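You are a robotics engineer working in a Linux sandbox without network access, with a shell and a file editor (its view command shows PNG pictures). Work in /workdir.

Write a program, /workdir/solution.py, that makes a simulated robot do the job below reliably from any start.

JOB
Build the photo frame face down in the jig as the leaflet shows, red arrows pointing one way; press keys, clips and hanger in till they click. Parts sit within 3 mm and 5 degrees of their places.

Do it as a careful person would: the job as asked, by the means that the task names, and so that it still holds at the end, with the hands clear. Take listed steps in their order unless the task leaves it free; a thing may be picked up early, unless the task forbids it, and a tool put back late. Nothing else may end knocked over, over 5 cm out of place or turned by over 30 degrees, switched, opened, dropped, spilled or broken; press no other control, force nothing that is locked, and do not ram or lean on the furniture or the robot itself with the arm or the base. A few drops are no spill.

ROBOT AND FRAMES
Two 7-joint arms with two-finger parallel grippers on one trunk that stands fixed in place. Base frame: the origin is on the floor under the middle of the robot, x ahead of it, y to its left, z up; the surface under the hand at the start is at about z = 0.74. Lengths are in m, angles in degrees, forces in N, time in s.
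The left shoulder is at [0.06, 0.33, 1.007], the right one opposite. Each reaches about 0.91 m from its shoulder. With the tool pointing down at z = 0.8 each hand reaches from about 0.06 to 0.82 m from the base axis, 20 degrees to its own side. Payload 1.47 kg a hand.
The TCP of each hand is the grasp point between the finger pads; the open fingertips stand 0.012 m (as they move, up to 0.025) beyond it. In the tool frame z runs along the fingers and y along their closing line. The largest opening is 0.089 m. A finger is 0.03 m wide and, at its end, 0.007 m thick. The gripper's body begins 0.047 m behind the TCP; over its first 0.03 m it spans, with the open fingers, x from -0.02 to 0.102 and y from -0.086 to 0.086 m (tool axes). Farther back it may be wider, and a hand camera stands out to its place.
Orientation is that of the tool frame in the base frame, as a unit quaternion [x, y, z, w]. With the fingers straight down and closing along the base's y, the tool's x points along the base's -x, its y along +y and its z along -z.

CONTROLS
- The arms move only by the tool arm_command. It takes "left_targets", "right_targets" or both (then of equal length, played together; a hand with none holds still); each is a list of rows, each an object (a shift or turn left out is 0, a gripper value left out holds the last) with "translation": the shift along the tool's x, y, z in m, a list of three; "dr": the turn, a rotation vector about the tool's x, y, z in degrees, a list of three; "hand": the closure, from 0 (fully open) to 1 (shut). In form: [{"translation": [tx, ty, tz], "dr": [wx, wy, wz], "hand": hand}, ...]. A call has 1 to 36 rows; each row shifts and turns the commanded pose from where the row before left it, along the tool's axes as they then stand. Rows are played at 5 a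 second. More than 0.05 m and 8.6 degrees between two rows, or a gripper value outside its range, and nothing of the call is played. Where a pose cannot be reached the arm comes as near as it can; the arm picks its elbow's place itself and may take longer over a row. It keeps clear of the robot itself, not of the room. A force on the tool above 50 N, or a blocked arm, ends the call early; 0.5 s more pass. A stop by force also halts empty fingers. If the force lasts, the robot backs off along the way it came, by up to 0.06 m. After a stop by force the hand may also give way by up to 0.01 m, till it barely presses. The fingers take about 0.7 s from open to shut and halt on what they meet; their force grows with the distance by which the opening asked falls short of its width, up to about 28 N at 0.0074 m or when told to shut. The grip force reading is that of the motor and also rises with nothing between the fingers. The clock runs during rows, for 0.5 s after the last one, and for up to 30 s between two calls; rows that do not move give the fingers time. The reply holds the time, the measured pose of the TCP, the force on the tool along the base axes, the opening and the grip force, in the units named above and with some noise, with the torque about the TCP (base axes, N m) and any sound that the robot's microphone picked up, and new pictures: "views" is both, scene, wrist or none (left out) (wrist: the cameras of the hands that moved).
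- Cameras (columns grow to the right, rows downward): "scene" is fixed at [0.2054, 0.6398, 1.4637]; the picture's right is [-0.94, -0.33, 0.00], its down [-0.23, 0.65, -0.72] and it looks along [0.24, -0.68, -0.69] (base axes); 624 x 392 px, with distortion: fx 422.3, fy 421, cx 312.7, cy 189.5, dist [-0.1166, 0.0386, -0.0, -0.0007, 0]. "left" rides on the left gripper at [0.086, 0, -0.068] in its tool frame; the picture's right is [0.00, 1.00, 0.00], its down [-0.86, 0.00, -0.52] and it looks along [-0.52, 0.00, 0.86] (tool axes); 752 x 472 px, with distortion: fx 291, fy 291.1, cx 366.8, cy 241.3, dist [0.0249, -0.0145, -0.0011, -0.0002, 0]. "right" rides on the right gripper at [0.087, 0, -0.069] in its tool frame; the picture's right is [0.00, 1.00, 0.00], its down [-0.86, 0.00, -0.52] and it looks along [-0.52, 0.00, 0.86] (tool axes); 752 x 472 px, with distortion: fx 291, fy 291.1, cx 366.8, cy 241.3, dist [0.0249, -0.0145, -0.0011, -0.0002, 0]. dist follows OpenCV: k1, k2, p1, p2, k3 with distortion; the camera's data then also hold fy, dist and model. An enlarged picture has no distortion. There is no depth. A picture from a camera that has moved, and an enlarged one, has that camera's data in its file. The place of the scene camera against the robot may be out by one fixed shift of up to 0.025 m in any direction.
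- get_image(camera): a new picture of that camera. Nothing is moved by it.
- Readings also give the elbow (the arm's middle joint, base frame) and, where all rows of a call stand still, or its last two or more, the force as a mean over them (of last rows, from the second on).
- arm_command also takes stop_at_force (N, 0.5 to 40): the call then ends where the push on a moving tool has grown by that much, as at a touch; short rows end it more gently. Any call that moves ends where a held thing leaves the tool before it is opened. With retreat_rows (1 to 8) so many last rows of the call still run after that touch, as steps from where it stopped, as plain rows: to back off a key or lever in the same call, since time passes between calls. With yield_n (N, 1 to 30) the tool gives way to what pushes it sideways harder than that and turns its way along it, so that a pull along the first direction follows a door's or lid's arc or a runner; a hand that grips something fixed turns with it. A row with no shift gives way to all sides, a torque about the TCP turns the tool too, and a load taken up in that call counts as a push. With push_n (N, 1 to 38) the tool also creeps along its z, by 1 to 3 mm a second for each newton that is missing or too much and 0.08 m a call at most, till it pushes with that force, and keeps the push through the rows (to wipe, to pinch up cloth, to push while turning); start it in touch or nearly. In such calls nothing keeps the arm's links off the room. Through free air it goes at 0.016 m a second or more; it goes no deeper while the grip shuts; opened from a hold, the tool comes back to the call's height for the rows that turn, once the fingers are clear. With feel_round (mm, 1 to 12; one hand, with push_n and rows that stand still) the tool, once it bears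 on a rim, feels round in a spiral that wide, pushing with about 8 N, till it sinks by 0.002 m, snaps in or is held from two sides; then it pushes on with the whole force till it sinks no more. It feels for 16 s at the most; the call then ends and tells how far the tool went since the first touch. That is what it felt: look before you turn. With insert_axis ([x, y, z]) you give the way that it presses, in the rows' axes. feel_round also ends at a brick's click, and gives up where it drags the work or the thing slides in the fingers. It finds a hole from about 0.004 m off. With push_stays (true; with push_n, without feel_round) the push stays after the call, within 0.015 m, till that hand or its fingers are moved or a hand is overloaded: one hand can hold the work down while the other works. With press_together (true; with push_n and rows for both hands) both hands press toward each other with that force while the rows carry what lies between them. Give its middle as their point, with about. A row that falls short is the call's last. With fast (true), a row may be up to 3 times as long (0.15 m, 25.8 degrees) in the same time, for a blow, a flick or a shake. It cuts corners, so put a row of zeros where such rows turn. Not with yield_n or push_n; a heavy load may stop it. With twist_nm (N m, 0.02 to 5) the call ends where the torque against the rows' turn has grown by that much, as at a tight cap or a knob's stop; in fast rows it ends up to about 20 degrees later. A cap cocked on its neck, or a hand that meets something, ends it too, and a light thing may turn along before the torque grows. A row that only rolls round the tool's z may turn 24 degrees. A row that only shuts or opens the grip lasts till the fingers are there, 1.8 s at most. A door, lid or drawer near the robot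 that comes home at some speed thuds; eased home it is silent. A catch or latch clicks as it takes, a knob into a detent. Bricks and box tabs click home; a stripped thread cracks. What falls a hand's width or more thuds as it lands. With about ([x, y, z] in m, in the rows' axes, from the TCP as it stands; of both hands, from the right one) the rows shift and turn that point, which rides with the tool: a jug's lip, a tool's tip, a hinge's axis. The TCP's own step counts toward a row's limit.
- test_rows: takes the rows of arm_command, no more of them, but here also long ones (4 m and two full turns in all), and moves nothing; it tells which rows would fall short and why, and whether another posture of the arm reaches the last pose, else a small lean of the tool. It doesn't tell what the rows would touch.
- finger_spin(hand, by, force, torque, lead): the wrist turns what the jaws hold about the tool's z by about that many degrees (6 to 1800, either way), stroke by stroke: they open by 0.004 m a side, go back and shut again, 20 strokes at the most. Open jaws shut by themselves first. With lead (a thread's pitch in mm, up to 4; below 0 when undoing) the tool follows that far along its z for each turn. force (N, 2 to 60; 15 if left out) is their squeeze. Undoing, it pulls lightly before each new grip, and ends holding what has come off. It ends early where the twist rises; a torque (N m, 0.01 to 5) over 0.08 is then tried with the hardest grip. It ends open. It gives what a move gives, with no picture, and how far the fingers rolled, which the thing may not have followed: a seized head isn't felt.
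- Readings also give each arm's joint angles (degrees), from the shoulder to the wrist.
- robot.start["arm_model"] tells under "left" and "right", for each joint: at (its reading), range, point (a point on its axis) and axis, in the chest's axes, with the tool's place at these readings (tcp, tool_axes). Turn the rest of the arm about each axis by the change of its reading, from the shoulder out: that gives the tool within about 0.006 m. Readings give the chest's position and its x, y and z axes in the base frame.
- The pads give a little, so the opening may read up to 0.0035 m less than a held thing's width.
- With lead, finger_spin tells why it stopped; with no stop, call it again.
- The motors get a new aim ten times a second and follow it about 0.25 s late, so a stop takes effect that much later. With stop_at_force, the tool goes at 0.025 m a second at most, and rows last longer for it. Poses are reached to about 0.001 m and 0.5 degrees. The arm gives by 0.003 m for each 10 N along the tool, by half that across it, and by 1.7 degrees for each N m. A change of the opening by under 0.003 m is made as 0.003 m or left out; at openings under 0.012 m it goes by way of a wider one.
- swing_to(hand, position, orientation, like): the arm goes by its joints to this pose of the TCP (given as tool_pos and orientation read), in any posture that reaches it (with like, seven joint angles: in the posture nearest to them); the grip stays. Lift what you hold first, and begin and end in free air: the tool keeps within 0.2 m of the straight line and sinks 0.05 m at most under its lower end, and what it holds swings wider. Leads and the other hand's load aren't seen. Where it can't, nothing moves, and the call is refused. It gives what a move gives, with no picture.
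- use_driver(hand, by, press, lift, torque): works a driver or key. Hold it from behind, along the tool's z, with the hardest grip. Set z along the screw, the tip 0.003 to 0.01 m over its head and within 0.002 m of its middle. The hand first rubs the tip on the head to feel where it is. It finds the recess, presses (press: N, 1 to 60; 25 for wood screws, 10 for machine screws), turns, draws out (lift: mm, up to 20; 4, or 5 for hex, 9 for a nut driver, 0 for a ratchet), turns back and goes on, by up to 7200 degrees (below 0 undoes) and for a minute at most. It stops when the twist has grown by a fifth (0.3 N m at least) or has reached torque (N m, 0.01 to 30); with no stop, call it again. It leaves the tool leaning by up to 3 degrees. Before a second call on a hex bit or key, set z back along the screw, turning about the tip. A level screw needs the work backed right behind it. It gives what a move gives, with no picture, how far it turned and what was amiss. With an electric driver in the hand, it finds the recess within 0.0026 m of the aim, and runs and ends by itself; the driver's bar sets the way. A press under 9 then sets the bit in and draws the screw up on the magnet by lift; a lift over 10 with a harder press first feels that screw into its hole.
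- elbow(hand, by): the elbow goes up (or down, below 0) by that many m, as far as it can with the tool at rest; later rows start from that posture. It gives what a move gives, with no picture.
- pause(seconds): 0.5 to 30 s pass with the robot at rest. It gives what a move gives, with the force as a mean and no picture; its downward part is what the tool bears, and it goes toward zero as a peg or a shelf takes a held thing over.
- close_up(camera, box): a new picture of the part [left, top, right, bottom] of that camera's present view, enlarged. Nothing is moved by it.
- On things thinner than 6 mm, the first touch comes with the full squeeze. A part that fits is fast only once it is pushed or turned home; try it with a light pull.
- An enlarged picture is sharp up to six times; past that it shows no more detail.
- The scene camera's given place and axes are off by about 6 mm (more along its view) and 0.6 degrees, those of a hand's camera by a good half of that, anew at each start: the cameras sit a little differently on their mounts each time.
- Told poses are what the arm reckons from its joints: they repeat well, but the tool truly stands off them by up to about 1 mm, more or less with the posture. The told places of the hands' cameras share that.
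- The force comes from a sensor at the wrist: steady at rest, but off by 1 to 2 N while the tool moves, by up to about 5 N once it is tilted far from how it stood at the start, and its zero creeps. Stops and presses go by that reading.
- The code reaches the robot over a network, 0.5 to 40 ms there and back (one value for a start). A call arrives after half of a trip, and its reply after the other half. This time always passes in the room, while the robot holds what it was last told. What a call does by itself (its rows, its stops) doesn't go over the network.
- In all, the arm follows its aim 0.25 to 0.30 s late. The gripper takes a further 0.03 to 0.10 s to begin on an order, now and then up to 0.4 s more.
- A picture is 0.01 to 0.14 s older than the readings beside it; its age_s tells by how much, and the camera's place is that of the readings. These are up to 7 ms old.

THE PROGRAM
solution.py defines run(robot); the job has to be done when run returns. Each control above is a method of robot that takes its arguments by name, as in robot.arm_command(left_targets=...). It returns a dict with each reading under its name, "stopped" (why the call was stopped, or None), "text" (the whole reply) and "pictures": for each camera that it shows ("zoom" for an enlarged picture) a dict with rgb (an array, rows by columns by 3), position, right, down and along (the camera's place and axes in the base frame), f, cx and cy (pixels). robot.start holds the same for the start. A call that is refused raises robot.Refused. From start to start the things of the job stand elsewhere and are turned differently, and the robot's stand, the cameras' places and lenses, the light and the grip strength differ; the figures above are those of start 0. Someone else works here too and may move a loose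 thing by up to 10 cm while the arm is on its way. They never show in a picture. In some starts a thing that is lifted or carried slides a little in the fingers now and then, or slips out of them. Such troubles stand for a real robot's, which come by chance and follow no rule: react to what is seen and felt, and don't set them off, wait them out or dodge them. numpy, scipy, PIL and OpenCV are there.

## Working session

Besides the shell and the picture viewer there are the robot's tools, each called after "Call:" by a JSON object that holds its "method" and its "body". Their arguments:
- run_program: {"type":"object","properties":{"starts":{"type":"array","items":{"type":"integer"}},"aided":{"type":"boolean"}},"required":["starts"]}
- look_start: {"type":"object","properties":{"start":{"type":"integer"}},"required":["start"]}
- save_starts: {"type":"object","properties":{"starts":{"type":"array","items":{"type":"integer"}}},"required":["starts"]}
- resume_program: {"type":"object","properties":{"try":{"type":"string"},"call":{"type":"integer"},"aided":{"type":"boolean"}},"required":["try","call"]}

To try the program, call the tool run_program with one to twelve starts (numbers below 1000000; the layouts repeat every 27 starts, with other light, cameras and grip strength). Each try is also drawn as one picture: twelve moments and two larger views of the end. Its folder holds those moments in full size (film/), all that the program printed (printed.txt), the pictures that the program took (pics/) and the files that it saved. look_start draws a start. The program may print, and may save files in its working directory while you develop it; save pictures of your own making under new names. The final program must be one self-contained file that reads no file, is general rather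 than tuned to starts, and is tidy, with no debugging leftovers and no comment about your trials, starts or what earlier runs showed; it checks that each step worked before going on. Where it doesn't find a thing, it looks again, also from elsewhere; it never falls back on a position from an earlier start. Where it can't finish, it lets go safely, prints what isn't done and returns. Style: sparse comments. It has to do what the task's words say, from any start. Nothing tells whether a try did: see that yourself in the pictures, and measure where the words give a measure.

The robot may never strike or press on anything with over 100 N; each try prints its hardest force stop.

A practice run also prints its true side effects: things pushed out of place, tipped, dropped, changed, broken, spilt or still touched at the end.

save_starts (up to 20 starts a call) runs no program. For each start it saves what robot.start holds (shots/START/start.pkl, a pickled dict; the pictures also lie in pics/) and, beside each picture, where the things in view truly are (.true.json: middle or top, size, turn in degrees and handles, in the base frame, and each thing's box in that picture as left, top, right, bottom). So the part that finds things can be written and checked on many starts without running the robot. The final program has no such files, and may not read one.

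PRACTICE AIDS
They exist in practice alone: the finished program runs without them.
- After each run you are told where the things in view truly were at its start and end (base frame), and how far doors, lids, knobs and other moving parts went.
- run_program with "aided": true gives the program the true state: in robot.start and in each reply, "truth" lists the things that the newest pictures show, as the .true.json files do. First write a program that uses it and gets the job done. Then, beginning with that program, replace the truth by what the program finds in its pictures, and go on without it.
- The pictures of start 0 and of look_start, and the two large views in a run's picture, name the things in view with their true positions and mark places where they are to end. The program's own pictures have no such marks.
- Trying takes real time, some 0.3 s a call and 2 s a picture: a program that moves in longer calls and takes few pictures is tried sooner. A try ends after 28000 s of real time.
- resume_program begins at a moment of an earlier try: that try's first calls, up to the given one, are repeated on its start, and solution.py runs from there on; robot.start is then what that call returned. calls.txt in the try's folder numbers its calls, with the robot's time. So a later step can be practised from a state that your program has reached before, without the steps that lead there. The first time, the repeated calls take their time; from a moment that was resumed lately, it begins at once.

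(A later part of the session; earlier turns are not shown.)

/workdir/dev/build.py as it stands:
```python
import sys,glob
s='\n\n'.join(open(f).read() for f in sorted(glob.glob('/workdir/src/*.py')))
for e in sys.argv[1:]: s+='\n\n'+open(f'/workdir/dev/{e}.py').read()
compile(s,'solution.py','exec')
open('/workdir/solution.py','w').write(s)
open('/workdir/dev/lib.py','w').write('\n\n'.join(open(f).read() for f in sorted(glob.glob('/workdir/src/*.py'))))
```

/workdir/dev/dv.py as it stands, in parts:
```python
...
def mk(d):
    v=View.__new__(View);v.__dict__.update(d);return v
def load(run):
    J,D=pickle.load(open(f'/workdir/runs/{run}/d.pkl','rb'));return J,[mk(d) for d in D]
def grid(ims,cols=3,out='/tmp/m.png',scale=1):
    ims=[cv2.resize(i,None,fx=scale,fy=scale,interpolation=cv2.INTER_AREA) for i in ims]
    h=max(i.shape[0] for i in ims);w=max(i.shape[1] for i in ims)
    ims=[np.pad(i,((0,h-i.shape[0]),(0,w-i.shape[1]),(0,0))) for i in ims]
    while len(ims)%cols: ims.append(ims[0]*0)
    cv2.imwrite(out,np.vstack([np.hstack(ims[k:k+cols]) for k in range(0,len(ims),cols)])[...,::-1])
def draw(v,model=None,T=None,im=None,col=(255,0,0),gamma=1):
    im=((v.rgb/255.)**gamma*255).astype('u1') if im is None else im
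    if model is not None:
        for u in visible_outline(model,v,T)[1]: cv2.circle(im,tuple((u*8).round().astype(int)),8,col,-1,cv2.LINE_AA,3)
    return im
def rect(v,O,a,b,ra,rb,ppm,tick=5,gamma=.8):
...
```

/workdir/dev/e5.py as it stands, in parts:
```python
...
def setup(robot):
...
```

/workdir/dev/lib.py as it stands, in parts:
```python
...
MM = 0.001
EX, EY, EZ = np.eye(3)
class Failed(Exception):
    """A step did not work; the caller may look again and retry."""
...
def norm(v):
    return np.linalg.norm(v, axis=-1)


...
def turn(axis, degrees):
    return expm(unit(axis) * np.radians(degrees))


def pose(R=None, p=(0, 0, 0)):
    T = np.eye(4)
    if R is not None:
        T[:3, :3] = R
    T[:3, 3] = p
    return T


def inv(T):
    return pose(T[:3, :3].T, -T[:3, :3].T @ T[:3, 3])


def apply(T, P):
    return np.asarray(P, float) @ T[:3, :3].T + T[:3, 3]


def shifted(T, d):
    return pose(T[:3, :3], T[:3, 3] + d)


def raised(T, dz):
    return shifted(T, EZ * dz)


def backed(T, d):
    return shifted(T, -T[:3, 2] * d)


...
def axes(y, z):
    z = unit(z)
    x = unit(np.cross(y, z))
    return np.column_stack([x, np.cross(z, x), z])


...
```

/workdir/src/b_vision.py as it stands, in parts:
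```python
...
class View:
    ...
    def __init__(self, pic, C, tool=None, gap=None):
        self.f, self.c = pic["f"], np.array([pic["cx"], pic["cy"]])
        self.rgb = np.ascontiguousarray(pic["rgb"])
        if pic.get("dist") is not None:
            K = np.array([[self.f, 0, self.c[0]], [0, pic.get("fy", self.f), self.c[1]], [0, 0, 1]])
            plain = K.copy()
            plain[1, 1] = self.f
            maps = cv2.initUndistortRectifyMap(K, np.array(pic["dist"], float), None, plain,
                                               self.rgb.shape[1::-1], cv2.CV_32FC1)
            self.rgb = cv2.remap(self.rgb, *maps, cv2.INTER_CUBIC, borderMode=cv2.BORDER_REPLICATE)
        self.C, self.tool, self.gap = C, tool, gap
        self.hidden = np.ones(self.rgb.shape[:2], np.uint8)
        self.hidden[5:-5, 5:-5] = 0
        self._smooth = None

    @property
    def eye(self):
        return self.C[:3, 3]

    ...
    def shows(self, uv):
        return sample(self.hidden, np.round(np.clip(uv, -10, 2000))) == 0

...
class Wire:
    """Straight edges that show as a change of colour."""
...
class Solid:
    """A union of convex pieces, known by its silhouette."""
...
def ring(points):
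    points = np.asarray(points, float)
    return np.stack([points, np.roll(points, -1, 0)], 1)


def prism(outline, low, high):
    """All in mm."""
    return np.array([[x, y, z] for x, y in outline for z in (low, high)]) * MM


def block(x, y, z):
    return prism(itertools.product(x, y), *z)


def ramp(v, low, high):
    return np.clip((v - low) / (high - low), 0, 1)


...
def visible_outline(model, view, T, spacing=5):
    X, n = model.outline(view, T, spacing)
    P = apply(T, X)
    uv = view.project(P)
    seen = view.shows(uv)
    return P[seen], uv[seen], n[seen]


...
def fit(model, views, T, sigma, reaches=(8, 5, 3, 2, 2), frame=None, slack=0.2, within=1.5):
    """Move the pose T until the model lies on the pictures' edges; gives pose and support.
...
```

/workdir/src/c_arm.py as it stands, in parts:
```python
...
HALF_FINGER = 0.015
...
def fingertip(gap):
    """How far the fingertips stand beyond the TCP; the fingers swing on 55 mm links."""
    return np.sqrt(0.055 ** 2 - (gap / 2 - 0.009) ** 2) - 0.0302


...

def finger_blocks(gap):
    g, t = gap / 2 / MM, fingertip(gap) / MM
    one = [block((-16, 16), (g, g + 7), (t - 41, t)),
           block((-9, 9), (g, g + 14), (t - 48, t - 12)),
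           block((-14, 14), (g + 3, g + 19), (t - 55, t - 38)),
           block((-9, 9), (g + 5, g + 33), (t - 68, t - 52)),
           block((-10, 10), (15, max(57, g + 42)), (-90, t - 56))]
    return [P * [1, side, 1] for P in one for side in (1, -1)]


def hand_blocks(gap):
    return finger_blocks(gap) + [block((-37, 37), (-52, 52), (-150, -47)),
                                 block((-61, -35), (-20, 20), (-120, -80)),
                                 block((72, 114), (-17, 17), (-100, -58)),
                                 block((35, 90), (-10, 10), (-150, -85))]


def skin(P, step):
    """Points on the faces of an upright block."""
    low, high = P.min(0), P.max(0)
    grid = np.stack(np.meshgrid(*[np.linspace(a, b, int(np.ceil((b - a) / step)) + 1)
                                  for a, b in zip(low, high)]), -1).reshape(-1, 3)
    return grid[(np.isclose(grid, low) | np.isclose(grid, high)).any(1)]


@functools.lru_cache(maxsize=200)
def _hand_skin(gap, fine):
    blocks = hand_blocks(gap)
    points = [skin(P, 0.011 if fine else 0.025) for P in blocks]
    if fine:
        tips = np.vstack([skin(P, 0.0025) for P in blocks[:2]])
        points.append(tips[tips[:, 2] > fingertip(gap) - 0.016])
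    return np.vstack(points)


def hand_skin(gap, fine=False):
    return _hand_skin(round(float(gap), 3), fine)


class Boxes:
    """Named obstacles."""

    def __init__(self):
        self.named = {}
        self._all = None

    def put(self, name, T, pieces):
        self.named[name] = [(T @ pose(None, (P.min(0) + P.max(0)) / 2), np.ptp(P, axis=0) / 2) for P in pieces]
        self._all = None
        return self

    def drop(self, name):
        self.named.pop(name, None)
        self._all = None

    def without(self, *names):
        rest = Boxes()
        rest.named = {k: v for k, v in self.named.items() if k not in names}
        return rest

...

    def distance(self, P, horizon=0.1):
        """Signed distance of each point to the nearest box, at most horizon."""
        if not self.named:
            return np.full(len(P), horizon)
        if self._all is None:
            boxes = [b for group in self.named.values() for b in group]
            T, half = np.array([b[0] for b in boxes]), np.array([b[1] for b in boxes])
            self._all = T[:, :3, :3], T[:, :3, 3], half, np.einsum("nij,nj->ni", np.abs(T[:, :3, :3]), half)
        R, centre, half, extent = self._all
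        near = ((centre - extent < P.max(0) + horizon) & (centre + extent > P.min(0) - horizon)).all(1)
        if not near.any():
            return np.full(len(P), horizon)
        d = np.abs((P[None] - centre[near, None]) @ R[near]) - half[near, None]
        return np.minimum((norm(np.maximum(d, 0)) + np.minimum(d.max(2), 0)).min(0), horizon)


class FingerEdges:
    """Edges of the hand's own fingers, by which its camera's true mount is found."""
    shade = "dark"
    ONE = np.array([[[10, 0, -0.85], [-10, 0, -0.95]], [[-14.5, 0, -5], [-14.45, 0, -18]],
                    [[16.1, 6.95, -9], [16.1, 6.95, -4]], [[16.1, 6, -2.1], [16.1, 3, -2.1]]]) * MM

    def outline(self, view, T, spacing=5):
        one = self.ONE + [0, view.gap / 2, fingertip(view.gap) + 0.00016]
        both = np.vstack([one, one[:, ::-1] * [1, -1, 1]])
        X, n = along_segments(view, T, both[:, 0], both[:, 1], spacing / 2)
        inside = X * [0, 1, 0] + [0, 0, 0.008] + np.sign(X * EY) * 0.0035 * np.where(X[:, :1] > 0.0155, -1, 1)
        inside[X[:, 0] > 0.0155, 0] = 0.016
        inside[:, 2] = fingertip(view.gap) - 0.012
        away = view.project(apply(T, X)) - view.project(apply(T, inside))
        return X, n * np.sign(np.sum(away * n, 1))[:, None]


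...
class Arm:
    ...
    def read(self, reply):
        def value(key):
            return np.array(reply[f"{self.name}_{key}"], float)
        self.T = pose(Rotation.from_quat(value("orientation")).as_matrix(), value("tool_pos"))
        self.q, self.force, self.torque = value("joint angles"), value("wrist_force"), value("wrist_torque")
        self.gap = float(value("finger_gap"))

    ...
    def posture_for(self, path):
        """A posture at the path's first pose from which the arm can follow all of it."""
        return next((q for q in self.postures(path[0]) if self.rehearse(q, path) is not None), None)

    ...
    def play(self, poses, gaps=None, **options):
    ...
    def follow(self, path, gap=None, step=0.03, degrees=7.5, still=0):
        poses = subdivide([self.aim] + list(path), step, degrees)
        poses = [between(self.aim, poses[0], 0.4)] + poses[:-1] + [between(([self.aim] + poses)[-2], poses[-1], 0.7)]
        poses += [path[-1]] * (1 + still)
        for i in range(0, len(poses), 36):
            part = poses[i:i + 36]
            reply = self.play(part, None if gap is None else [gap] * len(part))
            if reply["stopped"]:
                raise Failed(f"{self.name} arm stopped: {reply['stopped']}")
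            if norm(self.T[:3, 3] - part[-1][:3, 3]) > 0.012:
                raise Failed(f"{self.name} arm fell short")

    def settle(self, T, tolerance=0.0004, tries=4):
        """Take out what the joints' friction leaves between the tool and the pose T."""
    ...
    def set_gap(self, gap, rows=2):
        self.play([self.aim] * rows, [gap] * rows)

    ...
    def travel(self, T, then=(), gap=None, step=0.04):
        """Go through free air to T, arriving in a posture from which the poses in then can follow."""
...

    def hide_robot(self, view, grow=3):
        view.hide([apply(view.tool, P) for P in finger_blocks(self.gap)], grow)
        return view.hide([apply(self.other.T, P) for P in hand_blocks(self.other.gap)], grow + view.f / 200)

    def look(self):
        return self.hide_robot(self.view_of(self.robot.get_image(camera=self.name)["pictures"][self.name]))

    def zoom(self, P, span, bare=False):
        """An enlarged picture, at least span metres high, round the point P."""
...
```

View /tmp/m.png

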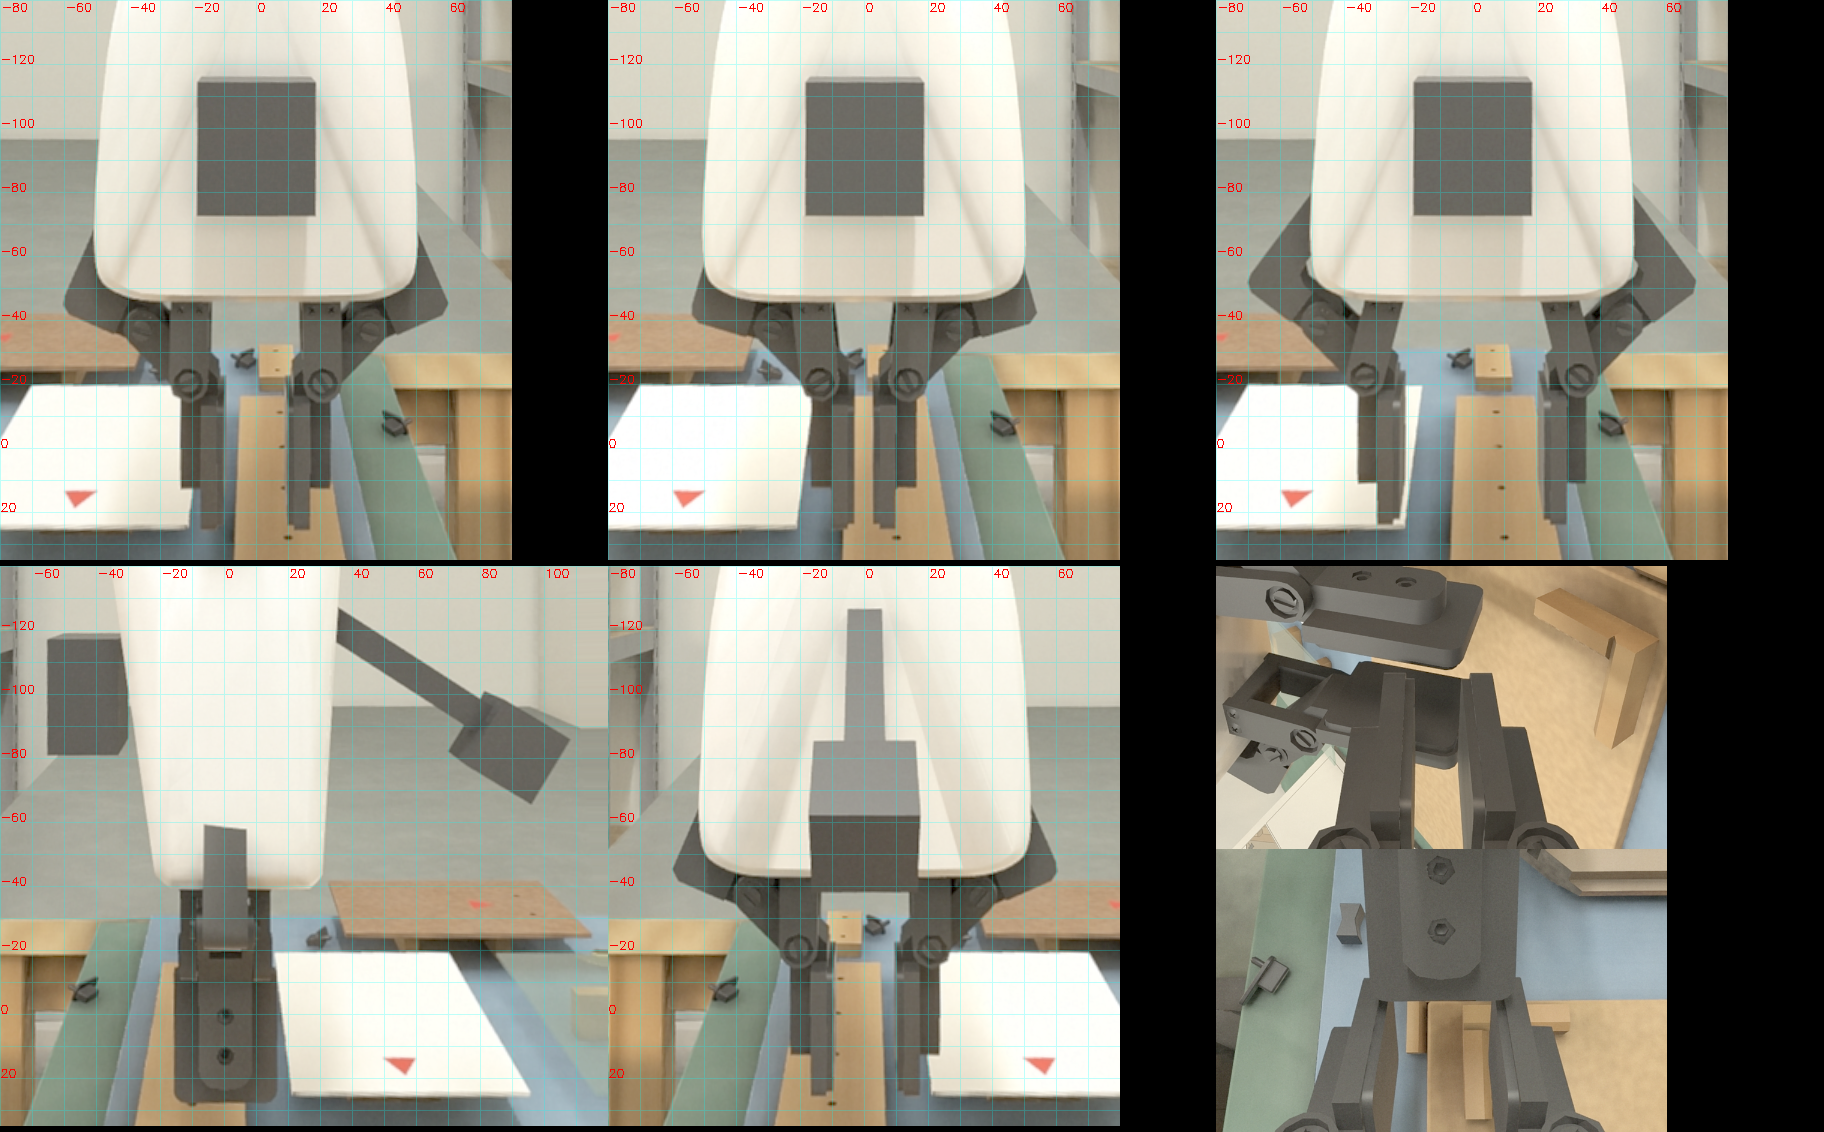

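```bash
cd /workdir/dev
cat > t2.py <<'E'
from dv import *
J,V=load('010_start42')
grid([draw(V[i],gamma=.8) for i in (27,28,29,30)],2)
E
python3 t2.py; ls ../runs/00[3-6]*/pics | head -70 | tr '\n' ' '
```

```text
../runs/003_start0/pics: 000_left.json 000_left.png 000_right.json 000_right.png 000_scene.json 000_scene.png 001_zoom.json 001_zoom.png 002_left.json 002_left.png 003_zoom.json 003_zoom.png  ../runs/004_start0/pics: 000_left.json 000_left.png 000_right.json 000_right.png 000_scene.json 000_scene.png 001_left.json 001_left.png 002_zoom.json 002_zoom.png 003_zoom.json 003_zoom.png 004_zoom.json 004_zoom.png 005_zoom.json 005_zoom.png 006_zoom.json 006_zoom.png 007_zoom.json 007_zoom.png 008_zoom.json 008_zoom.png 009_zoom.json 009_zoom.png 010_zoom.json 010_zoom.png 011_zoom.json 011_zoom.png 012_zoom.json 012_zoom.png 013_zoom.json 013_zoom.png  ../runs/005_start0/pics: 000_left.json 000_left.png 000_right.json 000_right.png 000_scene.json 000_scene.png 001_left.json 001_left.png 002_zoom.json 002_zoom.png 003_left.json 003_left.png 004_zoom.json 004_zoom.png 005_zoom.json 005_zoom.png 006_right.json 006_right.png 008_zoom.json 008_zoom.png 009_right.json 
```

View /tmp/m.png

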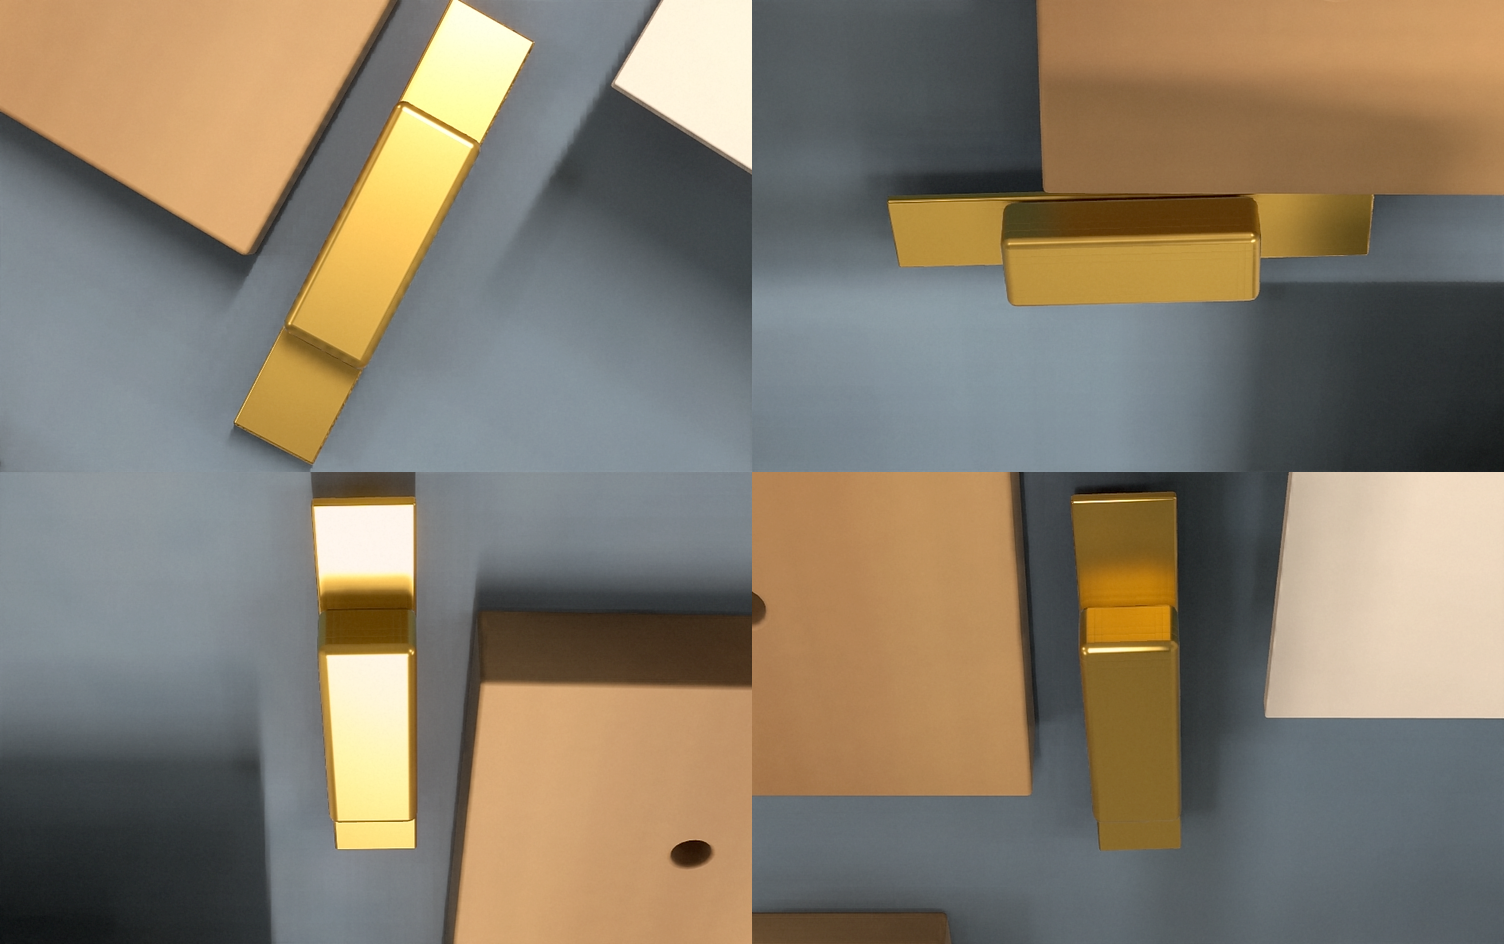

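```bash
cd /workdir/dev && cat > t2.py <<'E'
from dv import *
J,V=load('010_start42')
T=pose(turn(EZ,92.4),[.3396,-.343,.7525])
ims=[rect(V[i],T[:3,3],T[:3,0],T[:3,1],(-26,26),(-8,8),18,tick=100) for i in (27,31)]
a=cv2.imread('/workdir/runs/004_start0/pics/002_zoom.png')[...,::-1]
grid([np.vstack(ims),np.vstack([np.hstack([cv2.resize(cv2.imread(f'/workdir/runs/004_start0/pics/{k:03d}_zoom.png')[::-1,::-1,::-1],None,fx=.6,fy=.6) for k in r]) for r in((8,9),(10,11))])],2)
E
python3 t2.py
```

```text
(no output)
```

View /tmp/m.png

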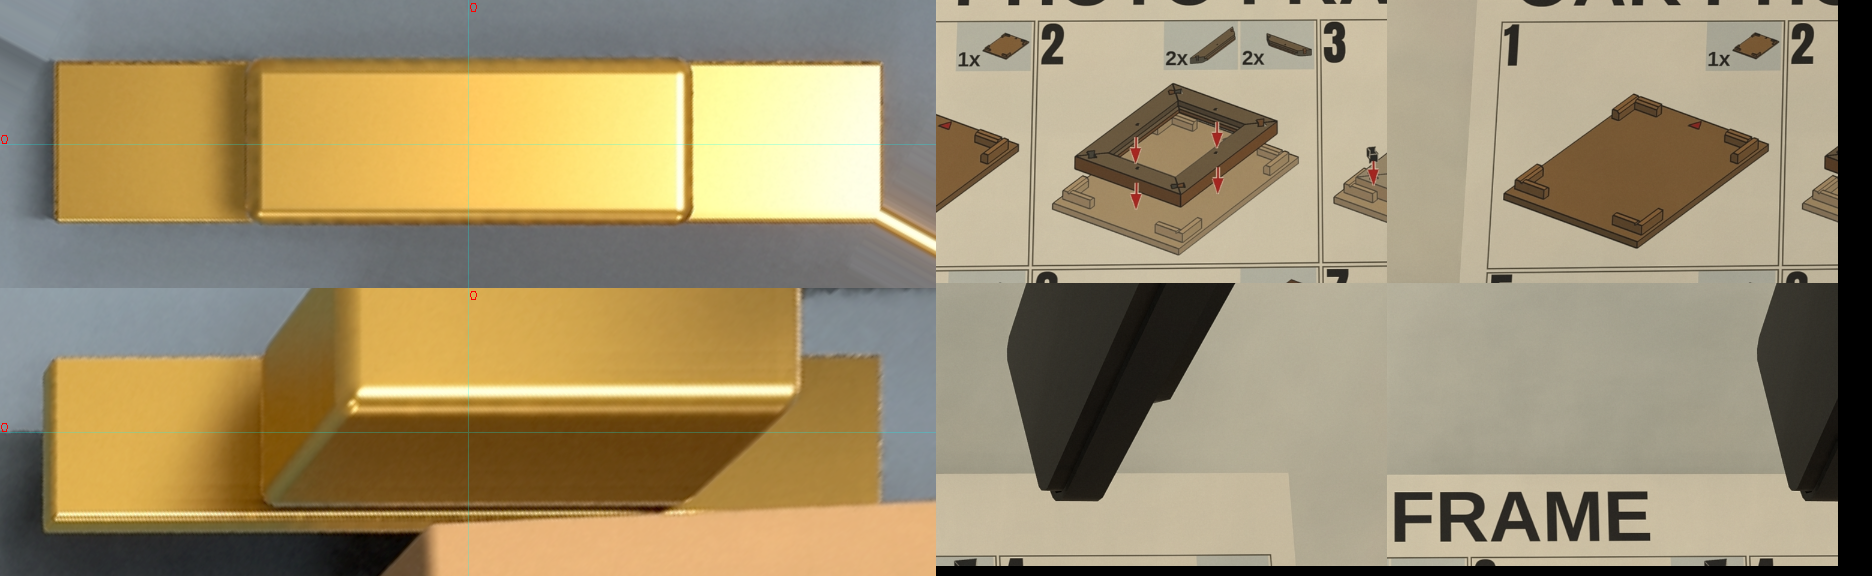

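```bash
cd /workdir && python3 - <<'E'
import re
s=open('src/c_arm.py').read()
a=s.index('def finger_blocks');b=s.index('class Boxes')
s=s[:a]+'''def finger_blocks(gap):
    g, t = gap / 2 / MM, fingertip(gap) / MM
    one = [block((-16, 16), (g, g + 7), (t - 41, t)),
           block((-8, 8), (g, g + 14), (t - 48, t - 11)),
           block((-14, 14), (g + 3, g + 19), (t - 75, t - 38)),
           block((-8, 8), (g + 5, g + 27), (t - 68, t - 48)),
           block((-8, 8), (g + 5, g + 36), (t - 72, t - 55)),
           block((-7, 7), (15, min(86, g + 51)), (-85, max(t - 63 - g / 2, -56)))]
    return [P * [1, side, 1] for P in one for side in (1, -1)]


def hand_blocks(gap):
    return finger_blocks(gap) + [block((-30, 30), (-51, 51), (-85, -46)),
                                 block((-37, 37), (-50, 50), (-150, -80)),
                                 block((-61, -35), (-18, 18), (-120, -80)),
                                 block((70, 110), (-18, 18), (-104, -60)),
                                 block((35, 85), (-7, 7), (-130, -88))]


def skin(P, step):
    """Points on the faces of an upright block."""
    low, high = P.min(0), P.max(0)
    grid = np.stack(np.meshgrid(*[np.linspace(a, b, int(np.ceil((b - a) / step)) + 1)
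                                  for a, b in zip(low, high)]), -1).reshape(-1, 3)
    return grid[(np.isclose(grid, low) | np.isclose(grid, high)).any(1)]


@functools.lru_cache(maxsize=300)
def _hand_skin(gap, step):
    return np.vstack([skin(P, step) for P in hand_blocks(gap)])


def hand_skin(gap, step=0.025):
    return _hand_skin(round(float(gap), 3), step)


@functools.lru_cache(maxsize=300)
def close_skin(gap):
    """Dense points on the fingers' ends, and sparser ones on the rest of the hand."""
    ends, rest = np.vstack([skin(P, 0.0024) for P in finger_blocks(gap)[:4]]), hand_skin(gap, 0.009)
    limit = fingertip(gap) - 0.026
    return ends[ends[:, 2] > limit], rest[rest[:, 2] < limit]


def hand_room(boxes, T, gap):
    """How far the hand at T stays off the boxes; all but the fingers' ends count 3.5 mm nearer."""
    ends, rest = close_skin(round(float(gap), 4))
    near = boxes.distance(apply(T, ends), 0.008).min()
    return near if near < 0 else min(near, boxes.distance(apply(T, rest), 0.0115).min() - 0.0035)


'''+s[b:]
a=s.index('    def distance(self, P');b=s.index('class FingerEdges')
s=s[:a]+'''    def near(self, P, horizon):
        if self._all is None:
            boxes = [b for group in self.named.values() for b in group]
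            T, half = np.reshape([b[0] for b in boxes], (-1, 4, 4)), np.reshape([b[1] for b in boxes], (-1, 3))
            self._all = T[:, :3, :3], T[:, :3, 3], half, np.einsum("nij,nj->ni", np.abs(T[:, :3, :3]), half)
        R, centre, half, extent = self._all
        near = ((centre - extent < P.max(0) + horizon) & (centre + extent > P.min(0) - horizon)).all(1)
        return R[near], centre[near, None], half[near, None]

    def distance(self, P, horizon=0.1):
        """Signed distance of each point to the nearest box, at most horizon."""
        R, centre, half = self.near(P, horizon)
        d = np.abs((P[None] - centre) @ R) - half
        return (norm(np.maximum(d, 0)) + np.minimum(d.max(2), 0)).min(0, initial=horizon)

    def hide(self, eye, P):
        """Which of the points lie behind a box, seen from eye?"""
        R, centre, half = self.near(np.vstack([P, eye]), 0)
        start, ray = (eye - centre) @ R, (P - eye)[None] @ R + 1e-9
        half = np.sign(ray) * np.maximum(half - 0.0004, 0.0002)
        enter, leave = ((-half - start) / ray).max(2), ((half - start) / ray).min(2)
        return ((enter < leave) & (enter > 0) & (enter < 1 - 0.0012 / norm(P - eye))).any(0)


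'''+s[b:]
a=s.index('        inside = X * [0, 1, 0]');b=s.index('        away = view.project')
s=s[:a]+'''        outer = X[:, 0] > 0.0155
        inside = np.column_stack([0.016 * outer, X[:, 1] + np.sign(X[:, 1]) * np.where(outer, -0.0035, 0.0035),
                                  np.full(len(X), fingertip(view.gap) - 0.012)])
'''+s[b:]
a=s.index('    def hide_robot');b=s.index('    def look')
s=s[:a]+'''    def hide_robot(self, view, grow=3):
        view.blockers = self.room.without().put("own", view.tool, finger_blocks(self.gap))
        view.blockers.put("other", self.other.T, hand_blocks(self.other.gap))
        view.hide([apply(view.tool, P) for P in finger_blocks(self.gap)], grow)
        return view.hide([apply(self.other.T, P) for P in hand_blocks(self.other.gap)], grow + view.f / 200)

'''+s[b:]
s=s.replace('''raise Failed(f"{self.name} arm fell short")''','''raise Failed(f"{self.name} arm fell short of {part[-1][:3, 3].round(3)}")''')
open('src/c_arm.py','w').write(s)
s=open('src/b_vision.py').read()
s=s.replace('''        self._smooth = None

''','''        self.blockers = None
        self._smooth = None

''',1)
s=s.replace('''    seen = view.shows(uv)
    return P[seen]''','''    seen = ((uv > 4) & (uv < np.array(view.rgb.shape[1::-1]) - 5)).all(1)
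    if view.blockers is not None and seen.any():
        seen[seen] = ~view.blockers.hide(view.eye, P[seen])
    return P[seen]''')
open('src/b_vision.py','w').write(s)
E
sed -i 's/v=View.__new__(View);v.__dict__.update(d)/v=View.__new__(View);v.blockers=None;v.__dict__.update(d)/' dev/dv.py
cat > src/d_parts.py <<'E'
# ---------------------------------------------------------------- the kit (sizes in mm)

def at(x=0, y=0, z=0, yaw=0):
    return pose(turn(EZ, yaw), np.array([x, y, z]) * MM)


def arc(radius, centre=(0, 0), span=(0, 330), count=12):
    a = np.radians(np.linspace(*span, count))
    return np.column_stack([np.cos(a), np.sin(a)]) * radius + centre


def level(outline, z):
    return ring(np.column_stack([outline, np.full(len(outline), z)]) * MM)


def oblong(x, y):
    return np.array([[x[0], y[0]], [x[1], y[0]], [x[1], y[1]], [x[0], y[1]]], float)


def rounded(x, y, z, radius):
    spans = np.array([x, y, z], float)
    return np.vstack([block(*(spans + np.outer(1 - keep, [radius, -radius]))) for keep in np.eye(3)])


def pin(radius, length, x=0):
    return np.vstack([prism(arc(radius, (x, 0)), 1 - length, 0), prism(arc(radius / 2, (x, 0)), -length, -1)])


def quarters(P):
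    return [P * [i, j, 1] for i in (1, -1) for j in (1, -1)]


def surface(P, step):
    points = []
    for a, b, c in P[ConvexHull(P).simplices]:
        n = int(np.ceil(max(norm(b - a), norm(c - a), norm(c - b)) / step))
        u, v = np.array([(i, j) for i in range(n + 1) for j in range(n + 1 - i)]).T[:, :, None] / n
        points.append(a + u * (b - a) + v * (c - a))
    points = np.vstack(points)
    return np.vstack([P, points[np.unique(np.round(points / step), axis=0, return_index=True)[1]]])


class Grip:
    """Two opposite faces of a part: those of the block x, y, z that lie across its axis."""

    def __init__(self, axis, x, y, z, worth=0.0):
        P = block(x, y, z)
        self.axis, self.width, self.centre, self.worth = axis, np.ptp(P @ axis), P.mean(0), worth
        self.patch = skin(P - np.outer((P - self.centre) @ axis, axis), max(0.001, np.ptp(P) / 60))


class Kind:
    """A kind of part; twins are the turns that leave it looking the same."""

    def __init__(self, name, pieces, grips=(), twins=(), shade=None, edges=None, boxes=None):
        self.name, self.grips, self.shade = name, grips, shade
        self.solid = Solid(pieces, shade)
        self.model = self.solid if edges is None else Wire(np.vstack(edges))
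        self.boxes = boxes or pieces
        self.twins = [np.eye(4)] + [pose(turn(axis, 180)) for axis in twins]
        self.middle = (self.solid.points.min(0) + self.solid.points.max(0)) / 2
        self.size = np.ptp(self.solid.points, axis=0)
        self.skin = np.vstack([surface(P, 0.001 if shade else 0.003) for P in self.solid.pieces])


def rail_kind(name, half):
    def strip(y, z):
        return prism([(s * (half - 18 + v), v) for v in y for s in (1, -1)], *z)
    along, across = np.array([[1, 1], [-1, 1]]) / np.sqrt(2)
    notch = np.array([-3.33 * along, -5.3 * along + 8.2 * across, 5.3 * along + 8.2 * across, 3.33 * along])
    end = np.vstack([(half - 30, -12), notch + (half - 15, 3), (half, 18)])
    pieces = [strip((-6, 18), (0, 20)), strip((-12, -6), (4, 20)), strip((-18, -12), (7, 12))]
    return Kind(name, pieces, [Grip(EY, (31 - half, half - 31), (-12, 18), (12.5, 20))],
                edges=[level(np.vstack([end, end[::-1] * [-1, 1]]), 20), level(arc(1.9, (0, -3)), 20)],
                boxes=pieces[1:] + [strip((y, y + 8), (0, 20)) for y in (-6, 2, 10)])


def sheet_kind(name, thickness, arrow=None, holes=()):
    edges = [oblong((-76, 76), (-51, 51))] + [arc(1.85, hole) for hole in holes]
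    if arrow is not None:
        edges.append([(arrow + 8, 0), (arrow - 8, 8), (arrow - 8, -8)])
    kind = Kind(name, [block((-76, 76), (-51, 51), (0, thickness))], twins=[EZ] if arrow is None else [],
                edges=[level(e, thickness) for e in edges])
    kind.arrow = arrow
    return kind


LONG_RAIL, SHORT_RAIL = rail_kind("long rail", 107), rail_kind("short rail", 82)
GLASS, PHOTO = sheet_kind("glass", 2), sheet_kind("photo", 2, 55)
BACK = sheet_kind("back", 3.5, 23, [(50.5, 18), (50.5, -18)])
KEY = Kind("key", [prism([(0, 2.85), (0, -2.85), (x, 4.83), (x, -4.83)], -5.85, 5.85) for x in (7.9, -7.9)],
           [Grip(EX, (-7.9, 7.9), (-4.83, 4.83), (-5.85, 5.85), 0.1),
            Grip(EY, (-7.9, 7.9), (-4.83, 4.83), (-5.85, 5.85))], [EX, EY, EZ], "dark")
KEY.grips[1].patch = KEY.grips[1].patch[np.abs(KEY.grips[1].patch[:, 0]) > 0.0075]
CLIP = Kind("clip", [prism(np.vstack([arc(np.array([5.35, 4.6]), (0, -1.4), (180, 360), 9),
                                      arc(np.array([4.15, 3.6]), (0, 16.6), (0, 180), 9)]), 0, 2),
                     rounded((-2.47, 2.47), (-4.9, 8.95), (1.5, 9.9), 0.5), pin(1.7, 7)],
            [Grip(EX, (-2.47, 2.47), (-4.5, 8.5), (2.5, 9.5), 0.1), Grip(EY, (-2, 2), (-4.9, 8.95), (2.5, 9.5)),
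             Grip(EY, (-0.3, 0.3), (-1.7, 1.7), (-6, -0.5), 0.1), Grip(EX, (-1.7, 1.7), (-0.3, 0.3), (-6, -0.5)),
             Grip(EY, (-1.5, 1.5), (-6, 20.2), (0, 2)), Grip(EX, (-5.3, 5.3), (-2, 2), (0, 2), -0.3)], shade="dark")
HANGER = Kind("hanger", [block((-23, 23), (-4.5, 4.5), (0, 0.8)), rounded((-12, 12), (-4, 4), (0.3, 6.9), 0.6),
                         pin(1.6, 3, 18), pin(1.6, 3, -18)],
              [Grip(EY, (-11.5, 11.5), (-4, 4), (1.2, 6.4), 0.2), Grip(EX, (-12, 12), (-3.5, 3.5), (1.2, 6.4)),
               Grip(EX, (-23, 23), (-4.5, 4.5), (0, 0.8)), Grip(EY, (-23, 23), (-4.5, 4.5), (0, 0.8))], [EZ], "brass")
RAILS, SHEETS, SMALL = (LONG_RAIL, SHORT_RAIL), (GLASS, PHOTO, BACK), (KEY, CLIP, HANGER)

# Places in the jig's frame (on the mat under its middle, x along its arrow), in the leaflet's order.
RAIL_PLACES = [(LONG_RAIL, at(0, -64, 10, 180)), (LONG_RAIL, at(0, 64, 10, 0)),
               (SHORT_RAIL, at(89, 0, 10, -90)), (SHORT_RAIL, at(-89, 0, 10, 90))]
KEY_PLACES = [(KEY, at(92 * i, 67 * j, 24, -45 * i * j)) for i in (1, -1) for j in (-1, 1)]
SHEET_PLACES = [(GLASS, at(z=22)), (PHOTO, at(z=24)), (BACK, at(z=26))]
CLIP_PLACES = [(CLIP, T @ at(0, -3, 20, 180)) for _, T in RAIL_PLACES]
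HANGER_ON_BACK = at(50.5, 0, 3.5, 90)

JIG_BLOCKS = quarters(block((107.35, 117.4), (50.3, 92.4), (10, 22))) + quarters(block((75.3, 107.4), (82.35, 92.4), (10, 22)))
JIG_EDGES = Wire(np.vstack(quarters(np.array([
    [[110.4, 50.3, 22], [110.4, 82, 22]], [[117.4, 50.3, 22], [117.4, 92.4, 22]], [[107.35, 50.3, 19], [107.35, 82, 19]],
    [[110.4, 50.3, 22], [117.4, 50.3, 22]], [[75.3, 85.4, 22], [107, 85.4, 22]], [[75.3, 92.4, 22], [117.4, 92.4, 22]],
    [[75.3, 82.35, 19], [107, 82.35, 19]], [[75.3, 85.4, 22], [75.3, 92.4, 22]]]) * MM)))
MAT = (-180, 150), (-430, 430)
JIG_PLATE = (-132, 132), (-97, 97)
HOLDERS = [((-164, -116), (-319, -135.5)), ((-152, -128), (-410, -350))]
RESTS = {GLASS: at(85, -215, 25, 90), PHOTO: at(-45, -215, 25, 90), BACK: at(25, -370, 25, 0)}
FIXTURES = ([block((-700, 900), (-1500, 1500), (-200, -9)), block(*MAT, (-50, 0)), block(*JIG_PLATE, (-20, 10))]
            + JIG_BLOCKS + [block(*holder, (-20, 10)) for holder in HOLDERS]
            + quarters(block((132, 143), (70, 108), (-20, 10))) + quarters(block((105, 143), (97, 108), (-20, 10)))
            + [apply(T, block((25 * s, 34.5 * s), (-21.5, 21.5), (-45, 0))) for T in RESTS.values() for s in (1, -1)])
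E
cat > src/e_grasp.py <<'E'
# ---------------------------------------------------------------- ways to hold a part

class Grasp:
    """The tool's pose in the part's frame, with the width between the pads."""

    def __init__(self, G, width, worth, touch):
        self.G, self.width, self.worth, self.touch = G, width, worth, touch

    def flipped(self):
        return Grasp(self.G @ at(yaw=180), self.width, self.worth, self.touch)


def grasps_of(kind, down, leans, allowed=None):
    """Grasps from the direction down (part's frame), best first.

    allowed(points) tells which points the fingertips' corners may take.
    """
    found = []
    for grip in kind.grips:
        if abs(grip.axis @ down) > 0.72:
            continue
        for lean in leans:
            R = axes(grip.axis, down - grip.axis * (grip.axis @ down)) @ turn(EY, lean)
            patch, body = (grip.patch - grip.centre) @ R, (kind.skin - grip.centre) @ R
            proud = body[np.abs(body[:, 1]) > grip.width / 2 + 0.00035]
            reach, step = np.abs(patch[:, 0]).max() + HALF_FINGER, 0.001 if kind.shade else 0.005
            for x in np.arange(-(reach // step), reach // step + 1) * step:
                inside = HALF_FINGER - np.abs(patch[:, 0] - x)
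                if inside.max() < 0.0015:
                    continue
                top = patch[inside > 0, 2].min()
                stop = proud[np.abs(proud[:, 0] - x) < HALF_FINGER + 0.0015, 2].min(initial=1) - 0.001
                tips = np.arange(top + 0.002, min(stop, patch[inside > 0, 2].max() + 0.006), 0.0006)
                corners = np.array([[x + i * 0.016, j * (grip.width / 2 + k), 0]
                                    for i in (1, 0, -1) for j in (1, -1) for k in (0.001, 0.008)])
                if allowed is not None and len(tips):
                    points = grip.centre + (corners + tips[:, None, None] * EZ) @ R.T
                    tips = tips[allowed(points.reshape(-1, 3)).reshape(len(tips), -1).all(1)]
                for tip in tips[::-1][:12]:
                    depth = np.minimum(inside, tip - patch[:, 2])
                    held = ramp(depth, 0, 0.002)
                    touch = held @ patch / held.sum()
                    spread = np.sqrt(held @ norm(patch - touch) ** 2 / held.sum())
                    worth = (grip.worth + 1.5 * ramp(depth.max(), 0.001, 0.005) + 0.4 * held.mean()
                             + 0.5 * ramp(spread, 0, 0.006) - 0.012 * abs(lean) - 8 * abs(x)
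                             - abs(grip.axis @ down))
                    origin = grip.centre + R @ [x, 0, tip - fingertip(grip.width)]
                    found.append(Grasp(pose(R, origin), grip.width, worth, grip.centre + R @ touch))
    return sorted(found, key=lambda g: -g.worth)
E
cat > dev/e8.py <<'E'
def say(tag,r):
    t=[l for l in r['text'].split('\n') if not any(l.startswith(k) for k in('left_','right_','chest','time'))]
    print('  ',tag,'|'.join(t)[:330])
def tr(robot,name):
    return [t for t in robot.start['truth'] if name in t['name']]
def now(A,name):
    return [(t['centre'],t['yaw'],t['tilt']) for t in A.robot.get_image(camera=A.name)['truth'] if name in t['name']]
def setup2(robot):
    L,R,J,park=setup(robot);room=L.room;J=pose(None,J);room.drop('t');room.put('bench',J,FIXTURES+[block((190,500),(-250,250),(0,100)),block((230,500),(-250,250),(0,300))]);park(R)
    return L,R,J,park,room
def choose(A,kind,P,S,room,leans=(0,10,-10,20,-20)):
    ok=lambda p:(room.distance(apply(P,p),.01)>.001)&((room.distance(apply(S,p),.01)>.001) if S is not None else True)
    for g in grasps_of(kind,-P[2,:3],leans,ok):
        c=[]
        for h in(g,g.flipped()):
            q=[A.posture_for([backed(X@h.G,.05),X@h.G]) for X in(P,S) if X is not None]
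            if all(k is not None for k in q) and hand_room(room,P@h.G,h.width+.005)>.0008: c.append((sum(map(A.strain,q)),h))
        if c: return min(c,key=lambda c:c[0])[1]
def pick(A,T,w):
    A.travel(backed(T,.045),[T],w+.007);A.follow([backed(T,.015)]);A.settle(backed(T,.015));A.touch(T[:3,2]*.015,4,.002);A.settle(T)
    r=A.play([A.aim]*3,[0]*3);g=A.gap;A.follow([raised(A.aim,.05)],step=.015);print('picked',w,g,A.gap,A.force,r[A.name+'_grasp_force'])
def jig_by(A,J,P):
    v=A.look();v.blockers=None
    T,s=fit(JIG_EDGES,[v],J,(2,2,1,.05,.05,.5),(5,3,2,2));print('jig',(T-J)[:3,3]*1000,round(s,2));return T
def rails(robot,L,J,room):
    src={LONG_RAIL:tr(robot,'long frame'),SHORT_RAIL:tr(robot,'short frame')}
    for i,(kind,S) in enumerate(RAIL_PLACES):
        t=src[kind].pop();P=pose(turn(EZ,t['yaw']),np.array(t['centre'])-[0,0,.01]);S=J@S
        g=choose(L,kind,P,S,room);pick(L,P@g.G,g.width);L.load=apply(inv(g.G),kind.solid.points)
        T=S@g.G;out=S[:3,1]
        L.travel(shifted(T,EZ*.04+out*.002),[T]);H=shifted(T,EZ*.023+out*.002);L.follow([H]);L.settle(H)
        for w in (-EZ*.01,-EZ*.003-out*.0016,-EZ*.013):
            if L.touch(w,8): break
        print('rail',i,(L.T-T)[:3,3]*1000,L.force);L.set_gap(g.width+.007,3);L.load=None;L.follow([backed(L.aim,.05)]);room.put(f'r{i}',S,kind.boxes)
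    print(now(L,'rail'))
def press(A,P,R,F):
    T=pose(R,P-R[:,2]*fingertip(0));A.follow([raised(T,.016)],0,still=2);A.touch(-EZ*.02,3);print('press touch',(A.T-T)[2,3]*1000)
    for f in F:
        r=A.play([A.aim]*6,push_n=f);print('press',f,(A.T-T)[:3,3]*1000,A.force);say('',r)
    A.follow([raised(T,.04)])
def run(robot):
    L,R,J,park,room=setup2(robot)
    rails(robot,L,J,room)
    for i,((kind,S),t) in enumerate(zip(KEY_PLACES,tr(robot,'bow tie'))):
        P=pose(turn(EZ,t['yaw']-45),t['centre']);S=J@S
        g=choose(L,kind,P,raised(S,.006),room);pick(L,P@g.G,g.width);T=S@g.G;print(inv(g.G)[:3,3]*1000)
        H=shifted(T,np.array([0,.7*i,14])*MM);L.travel(raised(H,.03),[T]);L.follow([H]);L.settle(H)
        hit=L.touch(-EZ*.0075,3,.0005);print('key',i,hit,(L.T-T)[:3,3]*1000,L.force)
        if (L.T-T)[2,3]>.0095:
            r=L.play([L.aim]*2,push_n=10,feel_round=4);say('feel',r);print((L.T-T)[:3,3]*1000,L.force)
        L.zoom(S[:3,3],.04);L.set_gap(g.width+.006,3);L.follow([raised(L.aim,.02)]);L.zoom(S[:3,3],.04)
        press(L,S[:3,3]+EZ*.006,T[:3,:3],(10,20,35));L.zoom(S[:3,3],.04)
    print(now(L,'key'),now(L,'rail'))
E
python3 dev/build.py e5 e8 && cd dev && cat > t2.py <<'E'
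import time;t=time.time()
from dv import *
print(time.time()-t)
for k in RAILS+SMALL:
    t=time.time();g=grasps_of(k,-EZ,(0,10,-10,20,-20));print(k.name,len(k.skin),len(g),time.time()-t,g[0].worth,g[0].width,g[0].G[:3,3]*1000+g[0].G[:3,2]*24.3)
E
python3 t2.py
```

```text
0.5992164611816406
long rail 3416 1595 0.06897735595703125 2.0522950819672583 0.030000000000000002 [ 0.    3.   13.37]
short rail 2504 1127 0.05362987518310547 2.0791256830602247 0.030000000000000002 [-0.    3.   13.37]
key 1036 5040 0.18983697891235352 2.4 0.00966 [  0.     0.   -11.41]
clip 1224 5962 0.23993992805480957 2.2490387573501396 0.004940000000000001 [-0.    2.    3.41]
hanger 1868 7304 0.2865889072418213 2.2382978723406723 0.009000000000000001 [-0.    0.   -5.08]
```

Call:
{"method": "run_program", "body": {"starts": [0], "aided": true}}

```text
start 0: the program crashed; ended at 200 s after 133 calls; force stops 0; side effects: none; picture: runs/012_start0/film.png
truly, at the start (base frame, m): short frame rail middle [0.555, 0.155, 0.759], turned 0.0 degrees; long frame rail middle [0.555, 0.083, 0.759], turned 0.0 degrees; short frame rail middle [0.555, 0.227, 0.759], turned 0.0 degrees; long frame rail middle [0.555, 0.299, 0.759], turned 0.0 degrees; small glass pane middle [0.63, -0.297, 0.775], turned 0.0 degrees; mounted photo middle [0.5, -0.297, 0.775], turned 0.0 degrees; photo back middle [0.57, -0.452, 0.776], turned -90.0 degrees; bow tie key middle [0.511, 0.342, 0.755], turned -149.0 degrees; back clip middle [0.334, 0.028, 0.745], turned 136.0 degrees; bow tie key middle [0.377, 0.052, 0.755], turned 134.0 degrees; back clip middle [0.334, -0.396, 0.745], turned -170.0 degrees; bow tie key middle [0.379, 0.261, 0.755], turned -180.0 degrees; back clip middle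 [0.426, -0.48, 0.754], turned 168.0 degrees; bow tie key middle [0.407, 0.323, 0.755], turned -90.0 degrees; back clip middle [0.485, -0.458, 0.754], turned -148.0 degrees; toothed brass hanger middle [0.663, -0.413, 0.754], turned 42.0 degrees
truly, at the end (base frame, m): short frame rail middle [0.457, -0.082, 0.768], turned 90.0 degrees; long frame rail middle [0.546, -0.019, 0.768], turned 0.0 degrees; short frame rail middle [0.634, -0.082, 0.768], turned -90.0 degrees; long frame rail middle [0.546, -0.147, 0.768], turned 180.0 degrees; small glass pane middle [0.63, -0.297, 0.775], turned 0.0 degrees; mounted photo middle [0.5, -0.297, 0.775], turned 0.0 degrees; photo back middle [0.57, -0.452, 0.776], turned -90.0 degrees; bow tie key middle [0.637, -0.149, 0.773], turned 90.0 degrees; back clip middle [0.334, 0.028, 0.745], turned 136.0 degrees; bow tie key middle [0.377, 0.052, 0.755], turned 134.0 degrees; back clip middle [0.334, -0.396, 0.745], turned -170.0 degrees; bow tie key middle [0.379, 0.261, 0.755], turned -180.0 degrees; back clip middle [0.426, -0.48, 0.754], turned 168.0 degrees; bow tie key middle [0.407, 0.323, 0.755], turned -90.0 degrees; back clip middle [0.485, -0.458, 0.754], turned -148.0 degrees; toothed brass hanger middle [0.663, -0.413, 0.754], turned 42.0 degrees
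left 1.0 [-3.42 -3.36 -7.96] [-0.17  0.25 -0.02] 1.027897596359253
right 1.0 [ 2.21  0.1  -1.51] [-0.42 -0.07  0.35] 0.9182913303375244
picked 0.030000000000000002 0.0299 0.0299 [ 0.   0.3 -0.8] 28.2
rail 0 [ 0.1  -0.2  -0.87] [-0.4  0.5  3.2]
picked 0.030000000000000002 0.0299 0.0299 [-0.1  0.1 -0.3] 27.7
rail 1 [ 0.   -0.   -0.57] [-0.1  0.1  3.4]
picked 0.030000000000000002 0.0299 0.0299 [-0.1  0.  -0.7] 27.8
rail 2 [ 0.2  -0.8  -0.67] [-0.4  0.1  2.6]
picked 0.030000000000000002 0.0299 0.0299 [-0.1  0.5 -0.2] 28.5
rail 3 [-0.2  -0.4  -0.77] [0.  0.2 1.9]
[([0.456, -0.082, 0.768], 90.0, 0), ([0.545, -0.018, 0.768], 0.0, 0), ([0.634, -0.082, 0.768], -90.0, 0), ([0.546, -0.146, 0.768], -180.0, 0)]
picked 0.0158 0.0161 0.0161 [0.1 0.  0.1] 27.7
[-10.    -0.    26.99]
key 0 False [-0.05 -0.05  6.38] [0.1 0.1 0.4]
press touch 2.10686493404022
press 10 [ 0.15 -1.55  2.11] [-3.7  3.5  9.6]
    left joints allow a turn about the tool's z of: [180.0, -190.0]
press 20 [ 1.35 -2.65  1.91] [-6.9  6.4 18. ]
    left joints allow a turn about the tool's z of: [180.0, -190.0]
press 35 [ 3.05 -3.85  1.51] [-13.6  13.4  31.9]
    left joints allow a turn about the tool's z of: [180.0, -190.0]
Traceback (most recent call last):
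  File "solution.py", line 1051, in run
    press(L,S[:3,3]+EZ*.006,T[:3,:3],(10,20,35));L.zoom(S[:3,3],.04)
    ~~~~~^^^^^^^^^^^^^^^^^^^^^^^^^^^^^^^^^^^^^^^
  File "solution.py", line 1039, in press
    A.follow([raised(T,.04)])
    ~~~~~~~~^^^^^^^^^^^^^^^^^
  File "solution.py", line 664, in follow
    raise Failed(f"{self.name} arm fell short of {part[-1][:3, 3].round(3)}")
<run_path>.Failed: left arm fell short of [ 0.63 -0.15  0.84]
```

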